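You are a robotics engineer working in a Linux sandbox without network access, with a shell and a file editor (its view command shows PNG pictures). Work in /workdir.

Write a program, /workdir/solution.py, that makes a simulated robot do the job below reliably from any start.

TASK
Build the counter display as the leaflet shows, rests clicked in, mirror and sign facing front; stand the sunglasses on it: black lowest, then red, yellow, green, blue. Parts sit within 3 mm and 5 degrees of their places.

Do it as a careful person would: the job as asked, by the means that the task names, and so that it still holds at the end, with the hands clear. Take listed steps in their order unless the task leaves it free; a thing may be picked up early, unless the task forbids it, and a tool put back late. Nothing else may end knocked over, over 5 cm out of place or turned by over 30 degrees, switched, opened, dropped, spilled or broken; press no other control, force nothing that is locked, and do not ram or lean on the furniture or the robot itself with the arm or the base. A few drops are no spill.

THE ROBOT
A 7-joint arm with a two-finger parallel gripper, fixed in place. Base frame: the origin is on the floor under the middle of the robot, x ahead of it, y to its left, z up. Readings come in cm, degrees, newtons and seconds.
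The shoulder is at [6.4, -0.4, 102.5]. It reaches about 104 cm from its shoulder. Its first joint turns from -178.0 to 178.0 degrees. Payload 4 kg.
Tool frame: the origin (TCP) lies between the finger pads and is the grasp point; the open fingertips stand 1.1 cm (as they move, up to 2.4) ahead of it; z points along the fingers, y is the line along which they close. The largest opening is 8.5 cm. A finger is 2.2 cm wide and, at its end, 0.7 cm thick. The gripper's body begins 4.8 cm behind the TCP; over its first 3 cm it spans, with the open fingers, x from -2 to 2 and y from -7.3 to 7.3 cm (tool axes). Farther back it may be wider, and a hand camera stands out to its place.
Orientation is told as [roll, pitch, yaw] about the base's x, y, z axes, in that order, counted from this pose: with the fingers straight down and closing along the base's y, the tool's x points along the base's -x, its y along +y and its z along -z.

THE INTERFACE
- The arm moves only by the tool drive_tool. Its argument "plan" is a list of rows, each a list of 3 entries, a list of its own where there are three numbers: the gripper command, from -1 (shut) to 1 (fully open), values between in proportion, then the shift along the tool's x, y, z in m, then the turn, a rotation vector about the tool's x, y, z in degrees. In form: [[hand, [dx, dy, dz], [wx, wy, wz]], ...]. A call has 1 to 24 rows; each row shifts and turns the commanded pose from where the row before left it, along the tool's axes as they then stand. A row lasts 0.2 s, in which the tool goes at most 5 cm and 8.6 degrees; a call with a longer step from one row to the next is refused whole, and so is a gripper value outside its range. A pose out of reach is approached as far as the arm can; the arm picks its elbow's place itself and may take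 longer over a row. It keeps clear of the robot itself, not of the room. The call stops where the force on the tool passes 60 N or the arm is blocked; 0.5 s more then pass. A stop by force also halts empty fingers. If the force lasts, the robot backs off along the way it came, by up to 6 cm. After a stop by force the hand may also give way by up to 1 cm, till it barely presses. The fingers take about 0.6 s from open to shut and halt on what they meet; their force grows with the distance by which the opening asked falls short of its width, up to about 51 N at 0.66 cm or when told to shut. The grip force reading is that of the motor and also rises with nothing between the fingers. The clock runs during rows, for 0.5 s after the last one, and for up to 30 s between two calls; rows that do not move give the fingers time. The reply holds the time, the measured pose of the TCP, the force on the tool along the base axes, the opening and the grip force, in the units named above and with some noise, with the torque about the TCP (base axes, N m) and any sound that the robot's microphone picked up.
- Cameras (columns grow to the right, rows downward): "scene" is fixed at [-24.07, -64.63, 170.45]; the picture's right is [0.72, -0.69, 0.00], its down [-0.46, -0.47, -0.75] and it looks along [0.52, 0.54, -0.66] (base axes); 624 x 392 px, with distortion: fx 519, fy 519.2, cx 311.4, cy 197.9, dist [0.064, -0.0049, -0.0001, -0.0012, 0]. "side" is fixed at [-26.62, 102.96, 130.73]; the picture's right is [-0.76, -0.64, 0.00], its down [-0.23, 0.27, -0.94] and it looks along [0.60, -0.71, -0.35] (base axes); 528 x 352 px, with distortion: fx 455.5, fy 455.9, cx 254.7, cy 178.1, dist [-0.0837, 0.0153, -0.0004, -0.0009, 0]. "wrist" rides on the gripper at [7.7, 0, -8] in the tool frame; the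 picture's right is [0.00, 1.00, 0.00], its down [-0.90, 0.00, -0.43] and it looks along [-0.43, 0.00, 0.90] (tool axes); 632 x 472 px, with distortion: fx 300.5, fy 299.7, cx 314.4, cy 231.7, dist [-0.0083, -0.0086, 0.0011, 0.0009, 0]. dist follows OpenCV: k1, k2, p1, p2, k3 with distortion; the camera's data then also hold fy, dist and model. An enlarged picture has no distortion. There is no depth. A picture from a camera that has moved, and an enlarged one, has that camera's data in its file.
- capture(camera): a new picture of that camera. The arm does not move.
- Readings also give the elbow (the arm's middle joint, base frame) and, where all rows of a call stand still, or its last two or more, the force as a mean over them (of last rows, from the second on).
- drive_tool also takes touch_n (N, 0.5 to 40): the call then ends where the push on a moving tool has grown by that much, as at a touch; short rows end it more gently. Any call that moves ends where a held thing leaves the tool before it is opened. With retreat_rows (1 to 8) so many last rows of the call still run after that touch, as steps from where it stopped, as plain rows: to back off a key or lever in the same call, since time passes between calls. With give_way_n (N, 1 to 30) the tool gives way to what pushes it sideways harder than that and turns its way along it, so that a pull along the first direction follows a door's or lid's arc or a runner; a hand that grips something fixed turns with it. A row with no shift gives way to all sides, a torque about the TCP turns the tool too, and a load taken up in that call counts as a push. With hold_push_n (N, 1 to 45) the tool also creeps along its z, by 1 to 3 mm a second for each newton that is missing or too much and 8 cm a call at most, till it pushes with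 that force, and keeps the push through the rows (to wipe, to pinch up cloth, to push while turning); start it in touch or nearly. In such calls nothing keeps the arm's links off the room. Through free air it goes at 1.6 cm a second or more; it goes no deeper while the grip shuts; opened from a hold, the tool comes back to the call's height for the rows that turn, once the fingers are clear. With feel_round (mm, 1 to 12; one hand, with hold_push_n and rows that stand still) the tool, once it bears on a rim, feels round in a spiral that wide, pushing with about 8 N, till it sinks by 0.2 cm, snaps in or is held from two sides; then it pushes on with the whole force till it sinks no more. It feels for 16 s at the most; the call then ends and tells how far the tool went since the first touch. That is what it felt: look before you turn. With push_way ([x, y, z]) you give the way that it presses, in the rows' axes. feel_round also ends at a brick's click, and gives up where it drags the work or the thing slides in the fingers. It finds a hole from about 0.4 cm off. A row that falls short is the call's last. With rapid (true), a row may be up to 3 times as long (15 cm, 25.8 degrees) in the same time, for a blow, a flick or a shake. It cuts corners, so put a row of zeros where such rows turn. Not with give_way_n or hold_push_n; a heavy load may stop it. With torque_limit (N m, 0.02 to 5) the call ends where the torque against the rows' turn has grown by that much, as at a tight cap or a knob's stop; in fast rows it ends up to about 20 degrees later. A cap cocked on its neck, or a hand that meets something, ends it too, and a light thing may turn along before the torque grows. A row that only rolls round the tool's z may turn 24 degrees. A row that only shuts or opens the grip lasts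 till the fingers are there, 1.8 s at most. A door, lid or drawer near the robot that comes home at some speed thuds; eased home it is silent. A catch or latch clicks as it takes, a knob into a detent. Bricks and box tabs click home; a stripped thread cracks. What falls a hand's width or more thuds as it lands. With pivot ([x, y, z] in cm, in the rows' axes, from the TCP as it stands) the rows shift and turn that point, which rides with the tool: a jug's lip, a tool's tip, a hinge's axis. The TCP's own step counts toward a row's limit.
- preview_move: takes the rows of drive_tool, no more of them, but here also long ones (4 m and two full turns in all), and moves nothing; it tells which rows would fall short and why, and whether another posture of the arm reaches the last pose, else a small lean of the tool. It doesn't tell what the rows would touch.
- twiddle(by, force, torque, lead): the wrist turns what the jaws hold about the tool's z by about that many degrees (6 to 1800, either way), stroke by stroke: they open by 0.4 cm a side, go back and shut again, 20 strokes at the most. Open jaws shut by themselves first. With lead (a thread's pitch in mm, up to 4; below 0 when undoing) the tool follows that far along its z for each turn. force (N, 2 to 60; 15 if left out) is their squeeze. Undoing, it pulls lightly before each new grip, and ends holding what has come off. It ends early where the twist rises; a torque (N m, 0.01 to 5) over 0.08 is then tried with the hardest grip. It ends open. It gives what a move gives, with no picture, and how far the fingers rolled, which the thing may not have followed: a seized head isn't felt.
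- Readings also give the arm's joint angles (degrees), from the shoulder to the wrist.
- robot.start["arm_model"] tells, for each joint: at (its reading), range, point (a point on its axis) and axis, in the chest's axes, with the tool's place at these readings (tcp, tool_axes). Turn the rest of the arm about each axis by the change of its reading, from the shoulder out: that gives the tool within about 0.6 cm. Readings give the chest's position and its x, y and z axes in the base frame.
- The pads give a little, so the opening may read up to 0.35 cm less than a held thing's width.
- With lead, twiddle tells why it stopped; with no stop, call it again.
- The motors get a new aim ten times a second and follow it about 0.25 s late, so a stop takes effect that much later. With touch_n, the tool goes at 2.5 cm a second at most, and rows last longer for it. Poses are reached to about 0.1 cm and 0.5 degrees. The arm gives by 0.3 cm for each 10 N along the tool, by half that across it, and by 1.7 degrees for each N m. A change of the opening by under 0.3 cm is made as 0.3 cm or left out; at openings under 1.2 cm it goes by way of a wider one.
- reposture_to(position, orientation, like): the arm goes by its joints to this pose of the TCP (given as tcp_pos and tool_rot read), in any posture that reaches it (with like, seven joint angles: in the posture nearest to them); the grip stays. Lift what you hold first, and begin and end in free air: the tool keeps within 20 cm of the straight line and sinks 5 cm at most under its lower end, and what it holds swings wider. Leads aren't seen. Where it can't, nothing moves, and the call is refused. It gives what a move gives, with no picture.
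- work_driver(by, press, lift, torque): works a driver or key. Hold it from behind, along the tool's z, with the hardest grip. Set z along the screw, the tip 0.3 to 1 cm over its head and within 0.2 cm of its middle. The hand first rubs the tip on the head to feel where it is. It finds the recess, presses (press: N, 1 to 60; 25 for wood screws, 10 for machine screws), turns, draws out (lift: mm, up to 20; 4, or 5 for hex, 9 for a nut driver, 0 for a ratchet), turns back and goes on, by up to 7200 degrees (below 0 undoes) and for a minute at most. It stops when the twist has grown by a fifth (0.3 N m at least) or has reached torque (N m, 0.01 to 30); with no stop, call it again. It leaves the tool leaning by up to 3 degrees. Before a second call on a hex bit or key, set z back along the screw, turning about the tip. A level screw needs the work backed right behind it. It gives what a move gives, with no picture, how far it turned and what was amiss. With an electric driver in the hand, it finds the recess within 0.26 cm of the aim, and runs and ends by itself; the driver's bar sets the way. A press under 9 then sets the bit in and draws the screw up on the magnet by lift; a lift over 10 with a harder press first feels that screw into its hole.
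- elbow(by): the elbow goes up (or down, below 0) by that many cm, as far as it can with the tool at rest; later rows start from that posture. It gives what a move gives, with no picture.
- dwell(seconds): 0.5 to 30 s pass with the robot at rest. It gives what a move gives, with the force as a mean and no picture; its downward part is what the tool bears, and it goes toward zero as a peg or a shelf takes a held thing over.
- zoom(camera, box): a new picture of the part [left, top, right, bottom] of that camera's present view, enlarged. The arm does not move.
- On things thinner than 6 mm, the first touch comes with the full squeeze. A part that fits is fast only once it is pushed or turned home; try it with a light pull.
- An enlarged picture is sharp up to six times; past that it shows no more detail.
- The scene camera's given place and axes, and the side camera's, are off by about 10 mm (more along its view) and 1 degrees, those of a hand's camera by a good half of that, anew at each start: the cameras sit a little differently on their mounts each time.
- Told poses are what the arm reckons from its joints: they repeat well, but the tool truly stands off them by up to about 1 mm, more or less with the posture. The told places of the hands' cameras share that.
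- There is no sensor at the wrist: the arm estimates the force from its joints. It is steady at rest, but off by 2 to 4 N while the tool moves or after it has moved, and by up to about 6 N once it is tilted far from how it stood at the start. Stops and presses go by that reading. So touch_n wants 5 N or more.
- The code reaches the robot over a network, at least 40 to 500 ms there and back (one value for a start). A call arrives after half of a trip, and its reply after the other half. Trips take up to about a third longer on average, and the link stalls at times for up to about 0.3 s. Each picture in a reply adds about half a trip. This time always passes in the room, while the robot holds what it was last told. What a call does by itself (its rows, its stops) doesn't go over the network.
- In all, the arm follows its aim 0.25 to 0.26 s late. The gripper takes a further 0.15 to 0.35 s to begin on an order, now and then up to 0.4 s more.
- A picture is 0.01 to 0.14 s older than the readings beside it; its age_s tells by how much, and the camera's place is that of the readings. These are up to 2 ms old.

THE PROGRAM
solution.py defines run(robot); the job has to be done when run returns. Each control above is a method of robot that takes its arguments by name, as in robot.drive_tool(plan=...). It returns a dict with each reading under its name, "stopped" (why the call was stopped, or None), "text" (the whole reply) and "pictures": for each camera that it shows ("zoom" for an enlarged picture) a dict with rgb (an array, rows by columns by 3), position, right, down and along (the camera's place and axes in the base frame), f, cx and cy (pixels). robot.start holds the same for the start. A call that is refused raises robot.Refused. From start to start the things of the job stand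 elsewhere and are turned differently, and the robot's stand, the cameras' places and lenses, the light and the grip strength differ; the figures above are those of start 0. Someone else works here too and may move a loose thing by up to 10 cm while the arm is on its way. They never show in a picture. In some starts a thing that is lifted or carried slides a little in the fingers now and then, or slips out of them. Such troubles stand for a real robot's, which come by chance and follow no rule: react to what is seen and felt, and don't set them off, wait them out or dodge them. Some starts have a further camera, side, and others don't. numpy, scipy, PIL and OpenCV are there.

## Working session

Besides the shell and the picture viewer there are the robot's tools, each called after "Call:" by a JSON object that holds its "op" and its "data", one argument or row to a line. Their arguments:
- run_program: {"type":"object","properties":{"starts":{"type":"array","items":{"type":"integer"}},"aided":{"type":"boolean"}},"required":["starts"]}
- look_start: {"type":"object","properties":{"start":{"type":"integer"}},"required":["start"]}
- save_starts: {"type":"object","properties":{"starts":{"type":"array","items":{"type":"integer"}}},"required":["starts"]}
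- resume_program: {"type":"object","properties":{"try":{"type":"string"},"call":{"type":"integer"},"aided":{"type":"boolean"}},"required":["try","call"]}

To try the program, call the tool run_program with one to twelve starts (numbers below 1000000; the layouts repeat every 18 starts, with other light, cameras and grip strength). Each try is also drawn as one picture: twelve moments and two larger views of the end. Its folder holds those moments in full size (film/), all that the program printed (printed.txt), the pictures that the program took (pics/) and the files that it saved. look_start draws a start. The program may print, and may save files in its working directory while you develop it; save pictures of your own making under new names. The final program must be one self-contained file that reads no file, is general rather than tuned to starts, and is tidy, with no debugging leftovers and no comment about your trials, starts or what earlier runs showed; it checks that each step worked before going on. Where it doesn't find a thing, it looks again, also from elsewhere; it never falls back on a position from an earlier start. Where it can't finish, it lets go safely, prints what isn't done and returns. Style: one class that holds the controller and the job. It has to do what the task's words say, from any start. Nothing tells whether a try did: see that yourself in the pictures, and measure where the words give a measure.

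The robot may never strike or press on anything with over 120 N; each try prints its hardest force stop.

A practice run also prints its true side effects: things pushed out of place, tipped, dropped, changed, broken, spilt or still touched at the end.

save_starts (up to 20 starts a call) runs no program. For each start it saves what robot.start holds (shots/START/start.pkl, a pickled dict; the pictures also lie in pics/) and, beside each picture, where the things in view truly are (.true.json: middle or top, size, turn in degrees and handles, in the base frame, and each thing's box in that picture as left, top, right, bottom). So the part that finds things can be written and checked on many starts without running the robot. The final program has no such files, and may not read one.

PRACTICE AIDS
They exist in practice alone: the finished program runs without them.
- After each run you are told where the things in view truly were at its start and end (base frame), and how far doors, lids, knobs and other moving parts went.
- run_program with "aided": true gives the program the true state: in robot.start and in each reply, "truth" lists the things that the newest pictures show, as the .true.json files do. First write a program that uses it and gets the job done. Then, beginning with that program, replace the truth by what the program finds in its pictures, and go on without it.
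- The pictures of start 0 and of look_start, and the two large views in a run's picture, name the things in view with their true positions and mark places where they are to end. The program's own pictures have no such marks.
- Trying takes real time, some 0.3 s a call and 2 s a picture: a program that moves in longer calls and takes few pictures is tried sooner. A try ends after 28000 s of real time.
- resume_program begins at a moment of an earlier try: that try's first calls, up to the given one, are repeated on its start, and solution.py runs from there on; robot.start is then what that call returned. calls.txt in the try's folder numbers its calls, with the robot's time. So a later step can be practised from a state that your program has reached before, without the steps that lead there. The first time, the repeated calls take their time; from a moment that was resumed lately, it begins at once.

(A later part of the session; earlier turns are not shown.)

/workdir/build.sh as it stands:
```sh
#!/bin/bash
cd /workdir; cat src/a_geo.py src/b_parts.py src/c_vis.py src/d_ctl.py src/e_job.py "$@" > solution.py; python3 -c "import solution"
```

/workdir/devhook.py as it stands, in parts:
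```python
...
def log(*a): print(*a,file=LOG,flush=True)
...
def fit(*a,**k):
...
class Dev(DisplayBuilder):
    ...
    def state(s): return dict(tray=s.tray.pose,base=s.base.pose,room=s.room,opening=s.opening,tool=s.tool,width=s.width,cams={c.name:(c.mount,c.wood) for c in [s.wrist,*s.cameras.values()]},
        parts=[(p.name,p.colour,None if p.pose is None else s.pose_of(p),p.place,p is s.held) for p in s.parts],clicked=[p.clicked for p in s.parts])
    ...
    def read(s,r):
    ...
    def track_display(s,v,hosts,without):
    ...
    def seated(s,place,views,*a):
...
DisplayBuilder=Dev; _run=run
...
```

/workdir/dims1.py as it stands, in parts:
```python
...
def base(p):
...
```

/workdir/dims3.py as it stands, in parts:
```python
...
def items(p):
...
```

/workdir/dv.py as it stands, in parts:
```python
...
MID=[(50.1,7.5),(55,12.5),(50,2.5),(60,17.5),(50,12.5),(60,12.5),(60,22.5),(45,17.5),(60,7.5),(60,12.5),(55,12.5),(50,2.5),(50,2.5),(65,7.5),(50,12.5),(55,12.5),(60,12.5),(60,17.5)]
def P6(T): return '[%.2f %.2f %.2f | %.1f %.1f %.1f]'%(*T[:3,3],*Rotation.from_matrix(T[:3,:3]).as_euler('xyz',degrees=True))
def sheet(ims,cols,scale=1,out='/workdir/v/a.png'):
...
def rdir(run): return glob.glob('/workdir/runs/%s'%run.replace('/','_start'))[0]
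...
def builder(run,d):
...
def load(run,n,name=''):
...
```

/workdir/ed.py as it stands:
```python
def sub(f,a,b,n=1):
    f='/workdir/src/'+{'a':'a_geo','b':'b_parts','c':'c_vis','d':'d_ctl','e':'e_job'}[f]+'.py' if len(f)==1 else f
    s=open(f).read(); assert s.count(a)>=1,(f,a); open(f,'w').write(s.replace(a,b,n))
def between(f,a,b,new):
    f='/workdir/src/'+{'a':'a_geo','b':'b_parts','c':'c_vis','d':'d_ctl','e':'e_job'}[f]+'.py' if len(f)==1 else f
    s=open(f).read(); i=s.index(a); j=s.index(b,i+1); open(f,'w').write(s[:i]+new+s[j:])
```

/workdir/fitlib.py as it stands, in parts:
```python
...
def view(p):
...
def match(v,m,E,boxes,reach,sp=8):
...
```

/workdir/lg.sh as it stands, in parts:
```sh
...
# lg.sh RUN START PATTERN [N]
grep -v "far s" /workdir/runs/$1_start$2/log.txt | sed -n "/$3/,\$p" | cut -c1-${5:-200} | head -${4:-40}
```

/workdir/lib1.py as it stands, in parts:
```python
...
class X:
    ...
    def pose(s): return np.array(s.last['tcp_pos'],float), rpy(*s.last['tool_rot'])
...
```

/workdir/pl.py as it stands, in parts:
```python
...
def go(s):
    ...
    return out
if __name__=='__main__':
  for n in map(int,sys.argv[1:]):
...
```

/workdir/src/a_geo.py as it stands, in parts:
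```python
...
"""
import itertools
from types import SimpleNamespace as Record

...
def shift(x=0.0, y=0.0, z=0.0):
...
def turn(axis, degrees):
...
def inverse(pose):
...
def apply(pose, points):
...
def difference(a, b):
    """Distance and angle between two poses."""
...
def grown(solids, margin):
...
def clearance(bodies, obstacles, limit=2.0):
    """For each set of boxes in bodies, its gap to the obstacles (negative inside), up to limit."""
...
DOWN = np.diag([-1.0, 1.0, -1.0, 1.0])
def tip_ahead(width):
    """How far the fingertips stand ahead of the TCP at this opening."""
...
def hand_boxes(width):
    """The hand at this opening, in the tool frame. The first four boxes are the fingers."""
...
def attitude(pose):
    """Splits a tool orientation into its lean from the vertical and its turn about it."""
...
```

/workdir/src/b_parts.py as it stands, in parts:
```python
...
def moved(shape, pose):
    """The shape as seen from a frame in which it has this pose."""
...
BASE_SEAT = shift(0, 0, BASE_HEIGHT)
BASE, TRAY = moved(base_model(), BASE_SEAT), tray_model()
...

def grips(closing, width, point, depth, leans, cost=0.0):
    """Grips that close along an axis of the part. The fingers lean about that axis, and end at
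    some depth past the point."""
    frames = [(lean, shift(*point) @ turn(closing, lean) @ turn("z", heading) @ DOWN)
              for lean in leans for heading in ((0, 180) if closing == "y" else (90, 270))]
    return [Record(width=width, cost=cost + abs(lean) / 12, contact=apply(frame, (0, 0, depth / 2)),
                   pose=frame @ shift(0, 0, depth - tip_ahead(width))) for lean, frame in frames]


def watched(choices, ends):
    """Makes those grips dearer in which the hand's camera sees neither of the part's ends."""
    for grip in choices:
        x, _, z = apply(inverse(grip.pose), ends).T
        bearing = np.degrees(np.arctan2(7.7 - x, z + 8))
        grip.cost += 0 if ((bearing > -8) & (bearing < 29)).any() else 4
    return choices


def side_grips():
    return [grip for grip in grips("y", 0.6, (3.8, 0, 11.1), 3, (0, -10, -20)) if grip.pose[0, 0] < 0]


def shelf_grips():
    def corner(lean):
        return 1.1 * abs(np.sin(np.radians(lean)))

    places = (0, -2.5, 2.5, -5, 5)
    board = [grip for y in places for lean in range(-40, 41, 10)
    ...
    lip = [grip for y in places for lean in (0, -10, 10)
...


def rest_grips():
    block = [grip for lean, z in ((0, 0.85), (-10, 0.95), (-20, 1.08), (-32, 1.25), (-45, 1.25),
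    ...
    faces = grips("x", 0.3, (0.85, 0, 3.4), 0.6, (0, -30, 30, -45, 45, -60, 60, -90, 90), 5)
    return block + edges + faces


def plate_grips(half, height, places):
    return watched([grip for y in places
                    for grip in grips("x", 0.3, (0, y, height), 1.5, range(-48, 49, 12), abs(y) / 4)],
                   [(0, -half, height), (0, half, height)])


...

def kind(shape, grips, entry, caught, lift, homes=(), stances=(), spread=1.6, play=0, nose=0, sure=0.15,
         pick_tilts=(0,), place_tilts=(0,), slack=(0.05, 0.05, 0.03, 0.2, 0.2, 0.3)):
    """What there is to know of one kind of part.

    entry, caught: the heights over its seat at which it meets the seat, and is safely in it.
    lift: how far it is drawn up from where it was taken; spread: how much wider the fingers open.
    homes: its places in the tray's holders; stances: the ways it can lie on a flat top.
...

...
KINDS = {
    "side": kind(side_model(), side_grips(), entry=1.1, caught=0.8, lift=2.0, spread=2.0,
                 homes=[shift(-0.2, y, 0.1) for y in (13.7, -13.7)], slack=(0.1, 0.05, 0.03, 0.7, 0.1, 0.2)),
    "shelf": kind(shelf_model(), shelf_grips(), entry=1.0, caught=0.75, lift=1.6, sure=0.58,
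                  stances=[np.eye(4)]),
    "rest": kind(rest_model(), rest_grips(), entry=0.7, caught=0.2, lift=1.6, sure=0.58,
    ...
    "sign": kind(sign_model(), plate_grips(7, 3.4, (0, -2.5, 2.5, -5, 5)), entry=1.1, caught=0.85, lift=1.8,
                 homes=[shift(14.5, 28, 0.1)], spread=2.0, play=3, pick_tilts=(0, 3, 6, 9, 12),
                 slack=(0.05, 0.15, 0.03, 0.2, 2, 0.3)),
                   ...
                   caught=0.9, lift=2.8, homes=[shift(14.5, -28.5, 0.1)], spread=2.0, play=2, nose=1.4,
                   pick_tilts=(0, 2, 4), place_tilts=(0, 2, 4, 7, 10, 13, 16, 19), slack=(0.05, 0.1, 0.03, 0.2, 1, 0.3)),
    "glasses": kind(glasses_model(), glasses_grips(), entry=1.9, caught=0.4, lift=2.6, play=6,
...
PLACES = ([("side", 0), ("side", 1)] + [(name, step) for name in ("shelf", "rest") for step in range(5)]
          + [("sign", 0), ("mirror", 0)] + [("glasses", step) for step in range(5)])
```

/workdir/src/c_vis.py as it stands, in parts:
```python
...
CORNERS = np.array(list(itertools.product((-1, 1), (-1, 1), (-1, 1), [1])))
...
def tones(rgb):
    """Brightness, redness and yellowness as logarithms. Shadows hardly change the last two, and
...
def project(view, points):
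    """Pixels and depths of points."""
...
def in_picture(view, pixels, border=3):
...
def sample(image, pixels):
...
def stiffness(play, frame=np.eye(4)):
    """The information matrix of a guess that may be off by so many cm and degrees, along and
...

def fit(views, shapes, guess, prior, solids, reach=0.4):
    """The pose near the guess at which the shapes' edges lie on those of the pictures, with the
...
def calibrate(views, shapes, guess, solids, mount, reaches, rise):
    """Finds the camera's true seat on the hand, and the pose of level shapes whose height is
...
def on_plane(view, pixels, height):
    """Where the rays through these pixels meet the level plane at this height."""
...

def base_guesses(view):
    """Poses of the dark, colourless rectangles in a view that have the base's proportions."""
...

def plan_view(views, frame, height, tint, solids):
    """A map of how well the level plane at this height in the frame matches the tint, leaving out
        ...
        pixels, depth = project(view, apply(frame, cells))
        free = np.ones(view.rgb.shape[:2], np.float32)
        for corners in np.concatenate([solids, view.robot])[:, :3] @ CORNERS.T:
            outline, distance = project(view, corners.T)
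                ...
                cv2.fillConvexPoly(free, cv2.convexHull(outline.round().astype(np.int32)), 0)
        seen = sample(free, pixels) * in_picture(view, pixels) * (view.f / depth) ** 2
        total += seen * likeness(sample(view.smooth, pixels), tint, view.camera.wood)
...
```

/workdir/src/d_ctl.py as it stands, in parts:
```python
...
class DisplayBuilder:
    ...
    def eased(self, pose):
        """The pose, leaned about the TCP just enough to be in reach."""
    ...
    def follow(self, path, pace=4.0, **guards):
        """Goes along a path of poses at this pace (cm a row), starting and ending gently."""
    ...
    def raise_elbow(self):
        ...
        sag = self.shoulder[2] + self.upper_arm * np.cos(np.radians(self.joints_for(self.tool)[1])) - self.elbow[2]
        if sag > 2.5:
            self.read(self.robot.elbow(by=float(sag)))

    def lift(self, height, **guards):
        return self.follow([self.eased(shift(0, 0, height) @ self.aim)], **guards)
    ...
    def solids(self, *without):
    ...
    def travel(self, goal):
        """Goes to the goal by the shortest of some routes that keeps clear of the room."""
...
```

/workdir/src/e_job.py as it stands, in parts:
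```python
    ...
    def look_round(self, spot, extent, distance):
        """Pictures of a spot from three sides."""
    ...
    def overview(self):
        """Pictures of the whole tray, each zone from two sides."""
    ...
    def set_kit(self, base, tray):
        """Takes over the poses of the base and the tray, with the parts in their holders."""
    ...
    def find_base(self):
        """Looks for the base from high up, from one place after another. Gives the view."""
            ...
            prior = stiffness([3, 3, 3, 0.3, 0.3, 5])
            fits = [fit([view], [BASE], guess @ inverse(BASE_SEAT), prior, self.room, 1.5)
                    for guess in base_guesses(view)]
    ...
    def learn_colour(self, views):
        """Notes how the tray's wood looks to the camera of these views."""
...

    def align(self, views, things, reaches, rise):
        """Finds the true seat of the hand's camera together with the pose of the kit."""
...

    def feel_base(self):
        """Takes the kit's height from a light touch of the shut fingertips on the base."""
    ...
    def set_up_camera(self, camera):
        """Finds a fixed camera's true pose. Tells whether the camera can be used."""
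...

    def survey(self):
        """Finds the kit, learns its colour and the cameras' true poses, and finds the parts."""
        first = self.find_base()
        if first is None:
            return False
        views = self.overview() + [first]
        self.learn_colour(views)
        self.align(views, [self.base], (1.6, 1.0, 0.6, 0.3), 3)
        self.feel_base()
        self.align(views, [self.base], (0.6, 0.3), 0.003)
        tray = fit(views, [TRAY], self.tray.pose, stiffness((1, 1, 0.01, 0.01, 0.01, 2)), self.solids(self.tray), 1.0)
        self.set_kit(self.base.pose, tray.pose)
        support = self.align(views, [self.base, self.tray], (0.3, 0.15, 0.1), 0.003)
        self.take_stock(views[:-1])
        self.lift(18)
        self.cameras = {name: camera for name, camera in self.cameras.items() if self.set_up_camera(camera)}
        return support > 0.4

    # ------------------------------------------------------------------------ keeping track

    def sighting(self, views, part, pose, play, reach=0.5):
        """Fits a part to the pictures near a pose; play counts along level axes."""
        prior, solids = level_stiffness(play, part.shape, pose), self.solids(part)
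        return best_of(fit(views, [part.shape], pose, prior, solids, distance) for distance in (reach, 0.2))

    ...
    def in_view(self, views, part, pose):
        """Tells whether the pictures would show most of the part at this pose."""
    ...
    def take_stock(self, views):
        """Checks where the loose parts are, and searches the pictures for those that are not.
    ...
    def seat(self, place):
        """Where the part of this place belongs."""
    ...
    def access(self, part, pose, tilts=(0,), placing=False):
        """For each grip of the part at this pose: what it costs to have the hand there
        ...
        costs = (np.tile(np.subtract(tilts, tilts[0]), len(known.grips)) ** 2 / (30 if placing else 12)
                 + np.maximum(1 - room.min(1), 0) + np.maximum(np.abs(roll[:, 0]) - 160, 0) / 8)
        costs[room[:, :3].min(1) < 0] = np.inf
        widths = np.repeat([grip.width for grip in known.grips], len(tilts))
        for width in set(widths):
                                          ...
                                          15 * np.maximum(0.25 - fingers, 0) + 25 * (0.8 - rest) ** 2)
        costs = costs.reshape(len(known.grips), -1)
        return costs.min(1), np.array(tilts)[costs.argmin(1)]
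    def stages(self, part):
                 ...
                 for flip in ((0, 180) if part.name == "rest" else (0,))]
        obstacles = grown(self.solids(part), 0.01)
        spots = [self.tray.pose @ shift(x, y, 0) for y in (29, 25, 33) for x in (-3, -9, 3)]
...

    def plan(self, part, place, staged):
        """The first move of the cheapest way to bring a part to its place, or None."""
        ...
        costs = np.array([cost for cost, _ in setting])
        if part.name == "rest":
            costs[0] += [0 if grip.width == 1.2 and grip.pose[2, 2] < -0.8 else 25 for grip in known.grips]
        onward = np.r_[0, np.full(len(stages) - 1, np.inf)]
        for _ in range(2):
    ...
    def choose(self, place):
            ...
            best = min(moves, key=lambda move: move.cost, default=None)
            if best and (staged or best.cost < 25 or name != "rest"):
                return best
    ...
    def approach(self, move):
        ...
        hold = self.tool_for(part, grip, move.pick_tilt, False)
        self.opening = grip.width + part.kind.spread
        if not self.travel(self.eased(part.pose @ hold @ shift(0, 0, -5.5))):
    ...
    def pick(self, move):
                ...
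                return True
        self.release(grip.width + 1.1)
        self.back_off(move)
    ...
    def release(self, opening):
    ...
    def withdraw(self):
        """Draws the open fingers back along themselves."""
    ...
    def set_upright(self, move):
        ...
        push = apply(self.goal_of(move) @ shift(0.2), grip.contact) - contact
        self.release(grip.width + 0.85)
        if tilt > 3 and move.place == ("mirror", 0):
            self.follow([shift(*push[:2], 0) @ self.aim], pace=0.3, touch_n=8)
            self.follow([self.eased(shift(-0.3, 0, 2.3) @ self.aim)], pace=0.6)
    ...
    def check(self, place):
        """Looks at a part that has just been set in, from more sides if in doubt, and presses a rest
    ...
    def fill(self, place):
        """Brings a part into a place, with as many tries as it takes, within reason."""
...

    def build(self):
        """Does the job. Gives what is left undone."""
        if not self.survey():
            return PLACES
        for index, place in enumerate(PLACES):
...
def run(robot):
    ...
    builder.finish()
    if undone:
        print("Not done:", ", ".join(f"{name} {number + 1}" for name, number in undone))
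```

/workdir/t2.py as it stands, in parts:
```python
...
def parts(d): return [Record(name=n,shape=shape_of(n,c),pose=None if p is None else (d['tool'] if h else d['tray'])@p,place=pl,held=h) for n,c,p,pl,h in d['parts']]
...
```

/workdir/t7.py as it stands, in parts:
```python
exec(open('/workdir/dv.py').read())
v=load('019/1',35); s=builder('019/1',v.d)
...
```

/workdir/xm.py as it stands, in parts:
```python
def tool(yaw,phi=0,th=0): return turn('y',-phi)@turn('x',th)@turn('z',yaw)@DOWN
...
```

View /workdir/v/a.png

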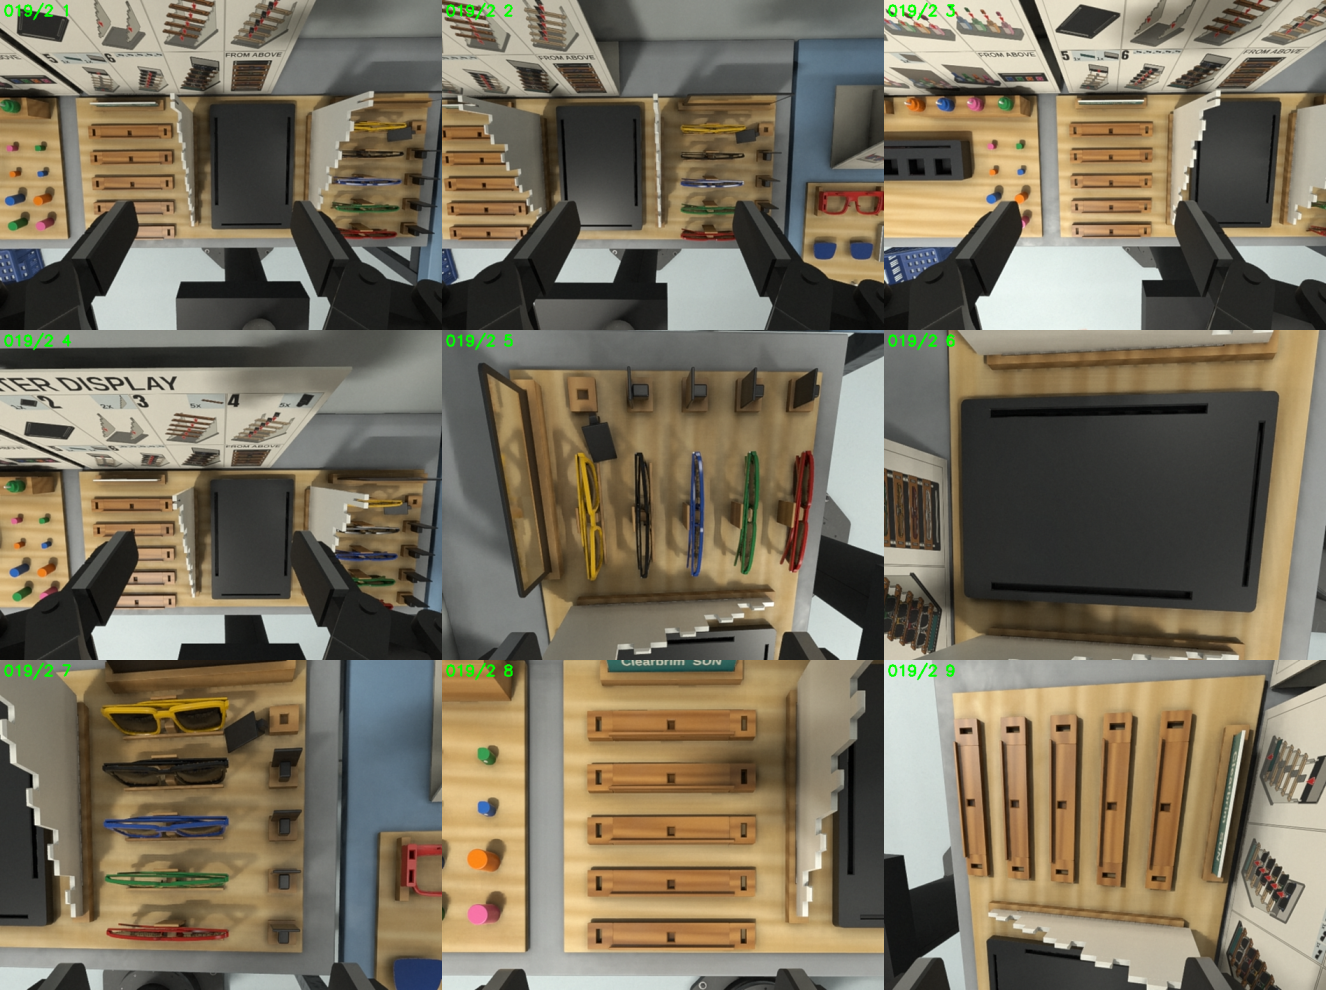

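```bash
cd /workdir && cat > t.py <<'E'
from ed import *
between('c','def base_guesses(view):','def plan_view(','''def uncovered(view, solids):
    """A mask of the pixels that neither the solids nor the robot cover."""
    free = np.ones(view.rgb.shape[:2], np.uint8)
    for corners in np.concatenate([solids, view.robot])[:, :3] @ CORNERS.T:
        outline, distance = project(view, corners.T)
        if distance.min() > 1:
            cv2.fillConvexPoly(free, cv2.convexHull(outline.round().astype(np.int32)), 0)
    return free


def base_guesses(view):
    """Poses of the dark, colourless rectangles in a view that have the base's proportions."""
    bright, _, yellow = np.moveaxis(tones(cv2.GaussianBlur(view.smooth, (0, 0), 1.5)), -1, 0)
    free = cv2.erode(uncovered(view, view.robot), np.ones((9, 9), np.uint8))
    eye, guesses = view.pose[:3, 3], []
    for darker, paler in itertools.product((0.35, 0.6, 0.85, 1.1), (0.12, 0.25)):
        mask = (bright < np.percentile(bright, 70) - darker) & (yellow < np.percentile(yellow, 90) - paler)
        mask = cv2.morphologyEx(mask * free, cv2.MORPH_OPEN, np.ones((9, 9), np.uint8))
        for contour in cv2.findContours(mask, cv2.RETR_EXTERNAL, cv2.CHAIN_APPROX_NONE)[0]:
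            pixels = contour[:, 0].astype(float)
            if cv2.contourArea(contour) < 3000 or not in_picture(view, pixels).all():
                continue
            flat = on_plane(view, pixels, eye[2] - 50)[:, :2].astype(np.float32)
            middle, size, angle = cv2.minAreaRect(flat)
            if not 1.35 < max(size) / min(size) < 1.75 or cv2.contourArea(flat) < 0.8 * np.prod(size):
                continue
            angle = (angle + (90 if size[0] < size[1] else 0) + 90) % 180 - 90
            centre = eye + (np.r_[middle, eye[2] - 50] - eye) * np.sqrt(29 * 19 / np.prod(size))
            guesses.append(shift(*centre) @ turn("z", angle) @ inverse(BASE_SEAT))
    return guesses


''')
between('c','        free = np.ones(view.rgb.shape[:2], np.float32)\n        for corners','        seen = sample(free','')
sub('c','seen = sample(free, pixels) *','seen = sample(uncovered(view, solids), pixels) *')
sub('e','guess @ inverse(BASE_SEAT), prior','guess, prior')
E
python3 t.py; cat > t6.py <<'E'
exec(open('/workdir/dv.py').read())
import re,time
RUNS=[r[14:].replace('_start','/') for r in sorted(glob.glob('/workdir/runs/01[789]_*'))]
def survey_views(run):
    n=0
    for l in open(rdir(run)+'/log.txt'):
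        if re.match(r'   v\d+ ',l): n+=1
        else: break
    return [load(run,i+1) for i in range(n)]
def truth(run):
    n=int(run.split('/')[1]); return shift(MID[n][0]+.25,MID[n][1],74.92)
SIDES=[moved(KINDS['side'].shape,h) for h in KINDS['side'].homes]
if __name__=='__main__':
  for run in RUNS:
    V=survey_views(run)
    for v in V[:-6]:
        v.pose=v.told; v.camera.wood=None
        G=base_guesses(v); prior=stiffness([3,3,3,.3,.3,5]); room=np.zeros((0,4,4))
        F=[fit([v],[BASE],g,prior,room,1.5) for g in G]; F2=[fit([v],[BASE]+SIDES,g,prior,room,1.5) for g in G]
        o=''
        for X in F,F2:
            if X: b=max(X,key=lambda f:f.support); o+=' %.2f %s'%(b.support,P6(inverse(truth(run))@b.pose))
        print(run,len(G),o)
E
time python3 t6.py
```

```text
Traceback (most recent call last):
  File "/workdir/t6.py", line 15, in <module>
    V=survey_views(run)
  File "/workdir/t6.py", line 9, in survey_views
    return [load(run,i+1) for i in range(n)]
            ~~~~^^^^^^^^^
  File "<string>", line 28, in load
KeyError: 'cams'

real	0m0.544s
user	0m0.667s
sys	0m0.068s
```

```bash
cd /workdir && sed -i "s/01\[789\]_\*/01[89]_*/" t6.py; time python3 t6.py
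```

```text
018/0 4  0.82 [-0.11 0.39 0.68 | -0.0 -0.0 0.2] 0.80 [-0.11 0.41 0.77 | 0.1 -0.1 0.0]
018/1 4  0.87 [0.35 0.20 0.57 | 0.0 -0.0 -0.3] 0.82 [0.29 0.17 0.67 | -0.1 -0.4 -0.4]
018/13 6  0.75 [0.14 -0.01 -0.30 | -0.0 -0.0 0.2] 0.76 [0.12 0.02 -0.33 | -0.0 -0.1 0.1]
018/2 4  0.85 [0.72 0.13 0.76 | -0.1 -0.1 0.3] 0.84 [0.66 0.18 0.78 | -0.1 -0.4 0.3]
018/2 0 
018/2 3  0.74 [0.80 0.14 0.85 | -0.0 0.0 -0.1] 0.82 [0.72 0.20 0.94 | -0.4 -0.2 0.4]
018/2 4  0.86 [0.69 0.08 0.71 | -0.1 -0.1 0.3] 0.85 [0.67 0.13 0.76 | -0.2 -0.4 0.2]
018/4 4  0.86 [0.84 0.52 -0.84 | 0.0 -0.0 -0.2] 0.82 [0.77 0.50 -0.77 | -0.1 -0.5 -0.2]
018/8 4  0.77 [0.24 -0.64 -0.53 | -0.0 -0.0 -0.1] 0.77 [0.16 -0.62 -0.42 | 0.1 -0.4 -0.2]
019/0 4  0.80 [-0.12 0.40 0.67 | 0.0 -0.0 0.1] 0.79 [-0.12 0.42 0.77 | 0.1 -0.1 0.0]
019/1 4  0.87 [0.35 0.20 0.56 | 0.0 -0.0 -0.3] 0.82 [0.30 0.17 0.67 | -0.1 -0.4 -0.4]
019/13 6  0.76 [0.14 -0.02 -0.33 | -0.0 -0.0 0.3] 0.76 [0.11 0.01 -0.33 | -0.0 -0.1 0.1]
019/2 4  0.84 [0.72 0.12 0.73 | -0.0 -0.0 0.2] 0.82 [0.67 0.19 0.76 | -0.1 -0.4 0.3]
019/2 0 
019/2 6  0.74 [0.82 0.11 0.84 | -0.0 0.0 -0.1] 0.81 [0.74 0.13 0.89 | -0.4 -0.2 0.4]
019/2 4  0.85 [0.72 0.09 0.67 | -0.1 -0.1 0.2] 0.84 [0.70 0.14 0.73 | -0.2 -0.4 0.2]
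019/3 4  0.84 [1.05 -0.80 0.01 | -0.0 -0.0 0.4] 0.81 [0.97 -0.82 0.06 | -0.3 -0.5 0.4]
019/8 4  0.77 [0.30 -0.66 -0.28 | -0.0 0.0 0.3] 0.76 [0.16 -0.63 -0.42 | 0.1 -0.4 -0.2]
real	0m6.071s
user	0m5.559s
sys	0m0.319s
```

```bash
cd /workdir && cat > t7.py <<'E'
exec(open('/workdir/t6.py').read().split("if __name__")[0])
rng=np.random.default_rng(1)
for run in RUNS[:6]+['019/2','019/3']:
    V=survey_views(run); views=V[-6:]+[V[-7]]
    s=builder(run,V[-1].d)
    for v in views: v.camera=s.wrist
    g0=V[-1].d['base']; out={}
    for name in 'base','all':
      o=[]; t=time.time()
      for k in range(4):
        d=np.zeros(3) if k==0 else np.random.default_rng(k).normal(0,.8,3)
        for p in s.parts: p.pose=None
        s.set_kit(shift(*d)@g0,shift(*d)@g0); s.wrist.mount=np.eye(4)
        for v in views: v.pose=v.told
        s.learn_colour(views)
        things=[s.base] if name=='base' else [s.base,s.tray]+s.parts[:2]
        sup=s.align(views,things,(1.6,1.0,.6,.3),3)
        o.append('%.2f%s'%(sup,(s.base.pose-truth(run))[:3,3].round(1)))
      print(run,name,*o,'%.1fs'%((time.time()-t)/4))
E
time python3 t7.py
```

```text
018/0 base 0.77[-0.   0.1  0.2] 0.76[-0.   0.1  0.2] 0.76[-0.   0.1  0.2] 0.49[ 0.4 -0.3  1.2] 0.5s
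018/0 all 0.74[-0.   0.1  0.2] 0.73[-0.   0.1  0.2] 0.74[-0.   0.1  0.1] 0.38[0.9 0.1 1.8] 1.4s
018/1 base 0.79[ 0.  -0.2  0.3] 0.77[ 0.  -0.2  0.3] 0.76[ 0.  -0.2  0.4] 0.58[ 0.2 -0.2  0.7] 0.4s
018/1 all 0.77[ 0.1 -0.2  0. ] 0.76[ 0.1 -0.2  0. ] 0.76[ 0.1 -0.2  0. ] 0.38[ 1.4 -0.2  0.9] 1.5s
018/13 base 0.73[ 0.2  0.1 -0.1] 0.74[ 0.2  0.1 -0.2] 0.72[ 0.2  0.1 -0.1] 0.50[ 0.1 -0.3  0.2] 0.4s
018/13 all 0.74[0.1 0.1 0.1] 0.74[0.1 0.1 0.1] 0.73[0.1 0.1 0.1] 0.32[ 0.7 -0.6 -0.3] 1.3s
018/2 base 0.76[0.3 0.  0. ] 0.75[0.3 0.1 0. ] 0.75[ 0.3  0.  -0. ] 0.59[0.5 0.  0.5] 0.4s
018/2 all 0.70[ 0.2  0.  -0.1] 0.72[ 0.2  0.  -0.1] 0.70[ 0.2  0.1 -0.1] 0.37[ 1.5 -0.3  1.2] 1.4s
018/4 base 0.75[ 0.1 -0.  -0.3] 0.74[ 0.1 -0.  -0.3] 0.74[ 0.1 -0.  -0.3] 0.56[ 0.4 -0.  -0.2] 0.5s
018/4 all 0.76[ 0. -0. -0.] 0.75[ 0. -0. -0.] 0.75[ 0. -0. -0.] 0.35[ 1.7 -0.3 -0.6] 1.4s
018/8 base 0.76[ 0.1  0.  -0.1] 0.77[ 0.1  0.  -0.1] 0.73[ 0.1  0.  -0.1] 0.39[ 0.3 -0.8  0.4] 0.4s
018/8 all 0.75[-0.   0.   0.1] 0.74[-0.   0.   0.1] 0.74[-0.   0.   0.1] 0.27[ 1.4 -1.8  1. ] 1.3s
019/2 base 0.27[1.6 0.1 1.7] 0.26[1.9 0.8 2.2] 0.76[0.2 0.1 0. ] 0.40[ 1.5 -0.3  1.9] 0.4s
019/2 all 0.74[ 0.2  0.1 -0.1] 0.46[0.7 0.  0.7] 0.67[ 0.3  0.1 -0.4] 0.28[ 2.8 -0.2  1.8] 1.3s
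019/3 base 0.73[ 0.1 -0.1  0.1] 0.76[ 0.1 -0.1  0.1] 0.72[ 0.1 -0.1  0.1] 0.30[ 1.9 -2.1  0.5] 0.4s
019/3 all 0.74[ 0.1 -0.1  0.1] 0.73[ 0.1 -0.1  0.1] 0.60[ 0.4 -0.5  0.3] 0.26[ 2.  -1.5  1.8] 1.4s
real	0m58.896s
user	0m56.942s
sys	0m0.605s
```

```bash
cd /workdir && cat > t.py <<'E'
from ed import *
between('e','    def align(self','    def feel_base','''    def align(self, views, things, reaches, rise, tries=1):
        """Finds the true seat of the hand's camera together with the pose of the kit, from several
        first guesses if asked. Gives the share of the edges that is borne out."""
        frame, cover = self.base.pose, self.solids(*things)
        shapes = [moved(thing.shape, inverse(frame) @ thing.pose) for thing in things]
        draws = np.r_[np.zeros((1, 3)), np.random.default_rng(0).normal(0, 0.9, (tries - 1, 3))]
        results = [calibrate(views, shapes, shift(*draw) @ frame, cover, self.wrist.mount, reaches, rise)
                   for draw in draws]
        pose, self.wrist.mount, support = max(results, key=lambda result: result[2])
        for view in views:
            view.pose = view.told @ self.wrist.mount
        self.set_kit(pose, pose @ inverse(frame) @ self.tray.pose)
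        return support

''')
between('e','    def survey(self','    # ------------------------------------------------------------------------ keeping track','''    def survey(self):
        """Finds the kit, learns its colour and the cameras' true poses, and finds the parts.
        Tells whether the pictures agree with all that."""
        self.wrist.mount, self.wrist.wood = np.eye(4), None
        first = self.find_base()
        if first is None:
            return False
        views, sides = self.overview() + [first], self.parts[:2]
        for tries in (8, 1):
            self.learn_colour(views)
            self.align(views, [self.base, self.tray] + sides, (2.0, 1.2, 0.6, 0.3), 3, tries)
        self.feel_base()
        self.align(views, [self.base], (0.6, 0.3), 0.003)
        play = stiffness((1, 1, 0.01, 0.01, 0.01, 2))
        self.set_kit(self.base.pose, fit(views, [TRAY], self.tray.pose, play, self.solids(self.tray), 1.0).pose)
        support = self.align(views, [self.base, self.tray], (0.3, 0.15, 0.1), 0.003)
        self.take_stock(views[:-1])
        self.lift(18)
        if support < 0.45 or sum(part.pose is None for part in self.parts) > 4:
            return False
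        self.cameras = {name: camera for name, camera in self.cameras.items() if self.set_up_camera(camera)}
        return True

''')
sub('e','''        if not self.survey():
            return PLACES''','''        if not any(self.survey() for _ in range(3)):
            return PLACES''')
E
python3 t.py; grep -n "MOVE\|picked False\|seen.*False\|STOCK\|  stock shelf\|seated False\|seated None\|!" runs/019_start1/log.txt | cut -c1-200 | tail -22
```

```text
35:MOVE t54 c24 side 0 from [-0.20 13.69 0.16 | -0.0 0.1 -0.0] grip 0.6 [3.8 0.  9.6] dir [ 0.  0. -1.] cam [-1.  0.  0.] tilts 0 0 cost 0.0 
55:MOVE t102 c50 side 1 from [-0.19 -13.69 0.16 | -0.0 0.1 -0.0] grip 0.6 [3.8 0.  9.6] dir [ 0.  0. -1.] cam [-1.  0.  0.] tilts 0 0 cost 4.3 
75:MOVE t128 c73 shelf 0 from [-9.50 27.99 0.04 | -0.0 -0.0 -0.0] grip 3 [0.   0.   0.22] dir [ 0.  0. -1.] cam [-0. -1.  0.] tilts 0 0 cost 0.0 
78:   picked False w 4.61 F [ 1.2 -0.8 -1.1]
83:STOCK True 3 v19
84:  stock shelf  [-7.63 30.07 0.04 | -0.1 -0.1 0.3] TRUE[-0.08  0.18 -0.06] y-90 t0
85:MOVE t161 c90 shelf 0 from [-15.47 28.04 0.06 | -0.1 -0.1 -0.1] grip 3 [0.   0.   0.22] dir [ 0.  0. -1.] cam [-0. -1.  0.] tilts 0 0 cost 0.0 
107:MOVE t187 c111 shelf 1 from [2.53 28.03 0.04 | -0.2 -0.2 -0.1] grip 3 [0.   0.   0.22] dir [ 0.  0. -1.] cam [-0. -1.  0.] tilts 0 0 cost 0.0 
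129:MOVE t214 c132 shelf 2 from [9.83 31.12 0.02 | 0.1 -0.1 -177.5] grip 3 [0.   0.   0.41] dir [ 0.   -0.17 -0.98] cam [-0. -1.  0.] tilts 0 0 cost 4.1 
151:MOVE t251 c156 shelf 3 from [-7.63 30.07 0.04 | -0.1 -0.1 0.3] grip 0.26 [-1.37  0.    0.98] dir [ 0.  0. -1.] cam [-0. -1.  0.] tilts 0 0 cost 7.0 
154:   picked False w 1.84 F [ 1.6 -0.7  0.2]
155:NO MOVE ('shelf', 3)
162:STOCK True 6 v41
163:  stock shelf  [-7.67 30.03 0.05 | -0.1 -0.1 0.3] TRUE[-0.05  0.22 -0.06] y-90 t0
164:MOVE t283 c171 shelf 3 from [-7.67 30.03 0.05 | -0.1 -0.1 0.3] grip 0.26 [-1.37  0.    0.98] dir [ 0.  0. -1.] cam [-0. -1.  0.] tilts 0 0 cost 7.0 
167:   picked False w 1.84 F [ 0.1 -0.4 -1.1]
168:NO MOVE ('shelf', 3)
175:STOCK True 6 v48
176:  stock shelf  [-7.66 30.03 0.06 | -0.1 -0.1 0.2] TRUE[-0.05  0.22 -0.08] y-90 t0
177:MOVE t318 c187 shelf 3 from [-7.66 30.03 0.06 | -0.1 -0.1 0.2] grip 0.26 [-1.37  0.    0.98] dir [ 0.  0. -1.] cam [-0. -1.  0.] tilts 0 0 cost 7.0 
180:   picked False w 1.84 F [ 0.6 -0.7  0.1]
181:NO MOVE ('shelf', 3)
```

```bash
cd /workdir && cat > t.py <<'E'
from ed import *
between('b','def grips(closing','def watched(','''def grips(closing, width, point, depth, leans, cost=0.0, spread=1.6):
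    """Grips that close along an axis of the part. The fingers come opened wider by spread, lean
    about that axis, and end at some depth past the point."""
    frames = [(lean, shift(*point) @ turn(closing, lean) @ turn("z", heading) @ DOWN)
              for lean in leans for heading in ((0, 180) if closing == "y" else (90, 270))]
    return [Record(width=width, spread=spread, cost=cost + abs(lean) / 12, final=True,
                   contact=apply(frame, (0, 0, depth / 2)), pose=frame @ shift(0, 0, depth - tip_ahead(width)))
            for lean, frame in frames]


def interim(choices):
    """Marks grips as fit for shifting a part on the tray, and hardly for setting it in."""
    for grip in choices:
        grip.final = False
    return choices


''')
sub('b','(3.8, 0, 11.1), 3, (0, -10, -20))','(3.8, 0, 11.1), 3, (0, -10, -20), spread=2)')
between('b','    places = (0, -2.5','def rest_grips','''    board = [grip for y in (0, -2.5, 2.5, -5, 5, -8.2, 8.2) for lean in range(-40, 41, 10)
             for spread, cost in ((1.6, 0), (0.7, 3))
             for grip in grips("x", 3, (0, y, 0.15 + corner(lean)), 0, [lean], cost + y ** 2 / 12, spread)]
    lip = [grip for y in (0, -2.5, 2.5, -5, 5) for lean in (0, -10, 10)
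           for grip in grips("x", 0.26, (-1.37, y, 0.98 + corner(lean)), 0, [lean], 7 + abs(y) / 2)]
    return watched(board + interim(lip), [(0, -8.2, 0.9), (0, 8.2, 0.9)])


''')
sub('b','    return block + edges + faces','    return block[:8] + interim(block[8:] + edges + faces)')
sub('b','range(-48, 49, 12), abs(y) / 4)]','range(-48, 49, 12), abs(y) / 4, 2)]')
sub('b','stances=(), spread=1.6, play=0','stances=(), play=0')
sub('b','lift: how far it is drawn up from where it was taken; spread: how much wider the fingers open.','lift: how far it is drawn up from where it was taken.')
sub('b',' lift=2.0, spread=2.0,',' lift=2.0,')
sub('b',' spread=2.0, play',' play',2)
between('e','        widths = np.repeat(','        costs = costs.reshape(len(known','''        openings = np.array([grip.width + (min(grip.spread, 0.9) if placing else grip.spread) for grip, _ in choices])
        for opening in set(openings):
            chosen = (openings == opening) & np.isfinite(costs)
            if chosen.any():
                bodies = poses[chosen].reshape(-1, 1, 4, 4) @ hand_boxes(opening)
                fingers, rest = (clearance(body, obstacles, 0.8).reshape(-1, 4).min(1)
                                 for body in (bodies[:, :4], bodies[:, 4:]))
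                costs[chosen] += np.where((fingers < 0.03) | (rest < 0.15), np.inf,
                                          15 * np.maximum(0.25 - fingers, 0) + 25 * (0.8 - rest) ** 2)
''')
between('e','        obstacles = grown(self.solids(part), 0.01)','    def plan(self','''        solids = self.solids(part)
        tops = solids[:, 2, 3] + np.abs(solids[:, 2, :3]).sum(1)
        obstacles = solids[tops > self.tray.pose[2, 3] + 0.2]
        spots = [self.tray.pose @ shift(x, y, 0) for x in range(-15, 10, 3) for y in (25, 29, 33)]
        spots.sort(key=lambda spot: difference(spot, self.tray.pose @ shift(-3, 29))[0])
        for yaw, stance in itertools.product(range(0, 360, 45), part.kind.stances):
            lying = np.array(spots) @ turn("z", yaw) @ stance
            gaps = clearance(lying[:, None] @ part.shape.solids, obstacles, 4.0)
            if gaps.max() > 0.5:
                poses.append(lying[np.argmax(gaps.round(1))])
        return poses

''')
sub('e','''        if part.name == "rest":
            costs[0] += [0 if grip.width == 1.2 and grip.pose[2, 2] < -0.8 else 25 for grip in known.grips]
''','''        costs[0] += [0 if grip.final else 25 for grip in known.grips]
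''')
sub('e','''if best and (staged or best.cost < 25 or name != "rest"):''','''if best and (staged or best.grip.final):''')
sub('e','self.opening = grip.width + part.kind.spread','self.opening = grip.width + grip.spread')
sub('e','self.release(grip.width + 1.1)','self.release(grip.width + min(grip.spread, 1.1))')
sub('e','self.release(grip.width + 0.85)','self.release(grip.width + min(grip.spread, 0.85))')
between('e','    def build(self):','    if undone:','''    def inspect(self):
        """Looks over the whole display. Gives the places whose parts are no longer in them."""
        views = self.look_round(apply(self.base.pose, (0, 0, 12)), (15, 10, 12), 36)
        self.track_display(views[1], [], None)
        doubtful = [place for place in PLACES if not self.seated(place, views)
                    and self.in_view(views, self.built[place], self.seat(place))]
        return [place for place in doubtful if not self.check(place)]

    def build(self):
        """Does the job. Gives the places that are not rightly filled."""
        if not any(self.survey() for _ in range(3)):
            return PLACES
        open_places = PLACES
        for _ in range(3):
            for index, place in enumerate(open_places):
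                if not self.fill(place):
                    return open_places[index:]
            open_places = self.inspect()
            if not open_places or any(name in ("side", "shelf", "rest") for name, _ in open_places):
                break
        return open_places

    def finish(self):
        """Sets down what may still be in the hand, and draws the hand clear of the work."""
        if self.held:
            self.lift(self.tray.pose[2, 3] - self.tool[2, 3], pace=0.5, touch_n=7)
            self.release(self.width + 0.85)
            self.withdraw()
        if self.tray.pose is not None:
            self.travel(self.eased(self.tray.pose @ shift(-8, 0, 40) @ turn("z", attitude(self.aim)[1]) @ DOWN))


def run(robot):
    builder = DisplayBuilder(robot)
    try:
        undone = builder.build()
    except robot.Refused as refusal:
        print("The robot refused a move:", refusal)
        undone = [place for place in PLACES if place not in builder.built]
    builder.finish()
''')
sub('d','''        if sag > 2.5:
            self.read(self.robot.elbow(by=float(sag)))
''','''        if sag > 2.5:
            with contextlib.suppress(self.robot.Refused):
                self.read(self.robot.elbow(by=float(sag)))
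''')
sub('a','import itertools\n','import contextlib\nimport itertools\n')
E
python3 t.py; ./build.sh devhook.py; rm -f log.txt moves.txt; python3 pl.py 0 13 | cut -c1-900; cat > t.py <<'E'
exec(open('/workdir/pl.py').read().split("if __name__")[0])
for run,t in (('019/1',251),):
    s=state(run,t); t0=time.time(); print(go(s),time.time()-t0)
    s=state(run,t); p=[p for p in s.parts if p.name=='shelf' and p.place is None]; print([P6(inverse(s.tray.pose)@q.pose) for q in p])
    p[0].pose=p[1].pose@shift(-3.3,1,0); t0=time.time(); print(go(s)[:4],time.time()-t0)
E
python3 t.py
```

```text
0 si y0 l0 c- t0/0 $0 | si y0 l0 c- t0/0 $4 | sh y0 l0 c- t0/0 $0 | sh y0 l0 c- t0/0 $0 | sh y0 l0 c- t0/0 $0 | sh y0 l0 c- t0/0 $0 | sh y0 l0 c- t0/0 $0 | re y0 l0 c+ t0/0 $0 | re y0 l0 c+ t0/0 $0 | re y0 l0 c+ t0/0 $0 | re y0 l0 c+ t0/0 $0 | re y0 l0 c+ t0/0 $0 | si y2 l-12 c+ t9/0 $10 | mi y-3 l0 c- t0/0 $1 | gl y-4 l0 c- t2/3 $0 | gl y-4 l0 c- t2/3 $0 | gl y-4 l0 c- t2/3 $0 | gl y-4 l0 c- t2/3 $0 | gl y-3 l0 c- t2/7 $10 1.2s
13 si y0 l0 c- t0/0 $1 | si y0 l0 c- t0/0 $4 | sh y0 l0 c- t0/0 $0 | sh y0 l0 c- t0/0 $0 | sh y0 l0 c- t0/0 $0 | sh y0 l0 c- t0/0 $0 | sh y0 l20 c- t0/0 $2 | re y0 l0 c+ t0/0 $0 | re y0 l0 c+ t0/0 $0 | re y0 l0 c+ t0/0 $0 | re y0 l0 c+ t0/0 $0 | re y0 l10 c+ t0/0 $1 | si y-2 l12 c- t12/0 $15 | mi y-3 l-36 c- t4/19 $18 | gl y-4 l0 c- t2/3 $0 | gl y-4 l0 c- t2/3 $0 | gl y4 l0 c- t2/3 $0 | gl y-4 l0 c- t2/3 $0 | gl y-3 l0 c- t2/7 $10 0.9s
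['sh y0 l0 c- t0/0 $19>stage w0.3', 'sh y0 l0 c- t0/0 $0', 'sh y0 l0 c- t0/0 $0', 're y0 l0 c+ t0/0 $0', 're y0 l0 c+ t0/0 $0', 're y0 l0 c+ t0/0 $0', 're y0 l0 c+ t0/0 $0', "NONE ('rest', 4)", 'si y-2 l12 c- t9/0 $12', 'mi y-3 l0 c- t0/0 $1', 'gl y-4 l0 c- t2/3 $0', 'gl y-4 l0 c- t2/3 $0', 'gl y-4 l0 c- t2/3 $0', 'gl y-4 l0 c- t2/3 $0', 'gl y-3 l0 c+ t2/7 $10'] 1.4434247016906738
['[-7.63 30.07 0.04 | -0.1 -0.1 0.3]', '[-3.48 28.04 0.06 | -0.1 -0.0 -0.0]']
['sh y0 l0 c- t0/0 $19>stage w0.3', 'sh y0 l0 c- t0/0 $0', 'sh y0 l0 c- t0/0 $0', 're y0 l0 c+ t0/0 $0'] 1.404109001159668
```

```bash
cd /workdir && cat > t.py <<'E'
from ed import *
sub('e','costs[room[:, :3].min(1) < 0] = np.inf','costs[room[:, :2].min(1) < 0] = np.inf')
sub('e','np.maximum(1 - room.min(1), 0)','np.maximum(1 - room[:, :2].min(1), 0)')
sub('e','self.follow([shift(*push[:2], 0) @ self.aim], pace=0.3, touch_n=8)','self.follow([self.eased(shift(*push[:2], 0) @ self.aim)], pace=0.3, touch_n=8)')
sub('b','place_tilts=(0, 2, 4, 7, 10, 13, 16, 19), slack','place_tilts=(0, 2, 4, 6, 8, 10, 13, 15, 17, 19),\n                   slack')
E
python3 t.py; python3 pl.py 13 8 3 | tr '|' '\n' | grep mi; cat > t.py <<'E'
exec(open('/workdir/pl.py').read().split("if __name__")[0])
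s=state('019/1',251)
for p in s.parts:
    if p.name=='rest': print(P6(inverse(s.tray.pose)@p.pose), np.isfinite(s.access(p,p.pose)[0]).sum())
ims=[]
for n in (2,4):
    v=load('019/1',n); ims.append(draw(v,s,[p for p in s.parts if p.name=='rest']))
sheet(ims,2,1.1)
E
python3 t.py
```

```text
 mi y-3 l-36 c- t4/15 $14 
 mi y3 l0 c+ t2/6 $3 
 mi y-3 l0 c- t2/8 $3 
[-14.98 -37.94 0.90 | -0.0 -0.0 0.2] 26
[-8.95 -37.96 0.91 | -0.0 -0.0 -0.4] 22
[-2.96 -37.95 0.90 | -0.0 -0.0 -0.5] 20
[3.04 -37.95 0.89 | -0.0 -0.0 -0.4] 18
[12.13 -38.31 0.98 | 141.3 -90.0 171.2] 0
```

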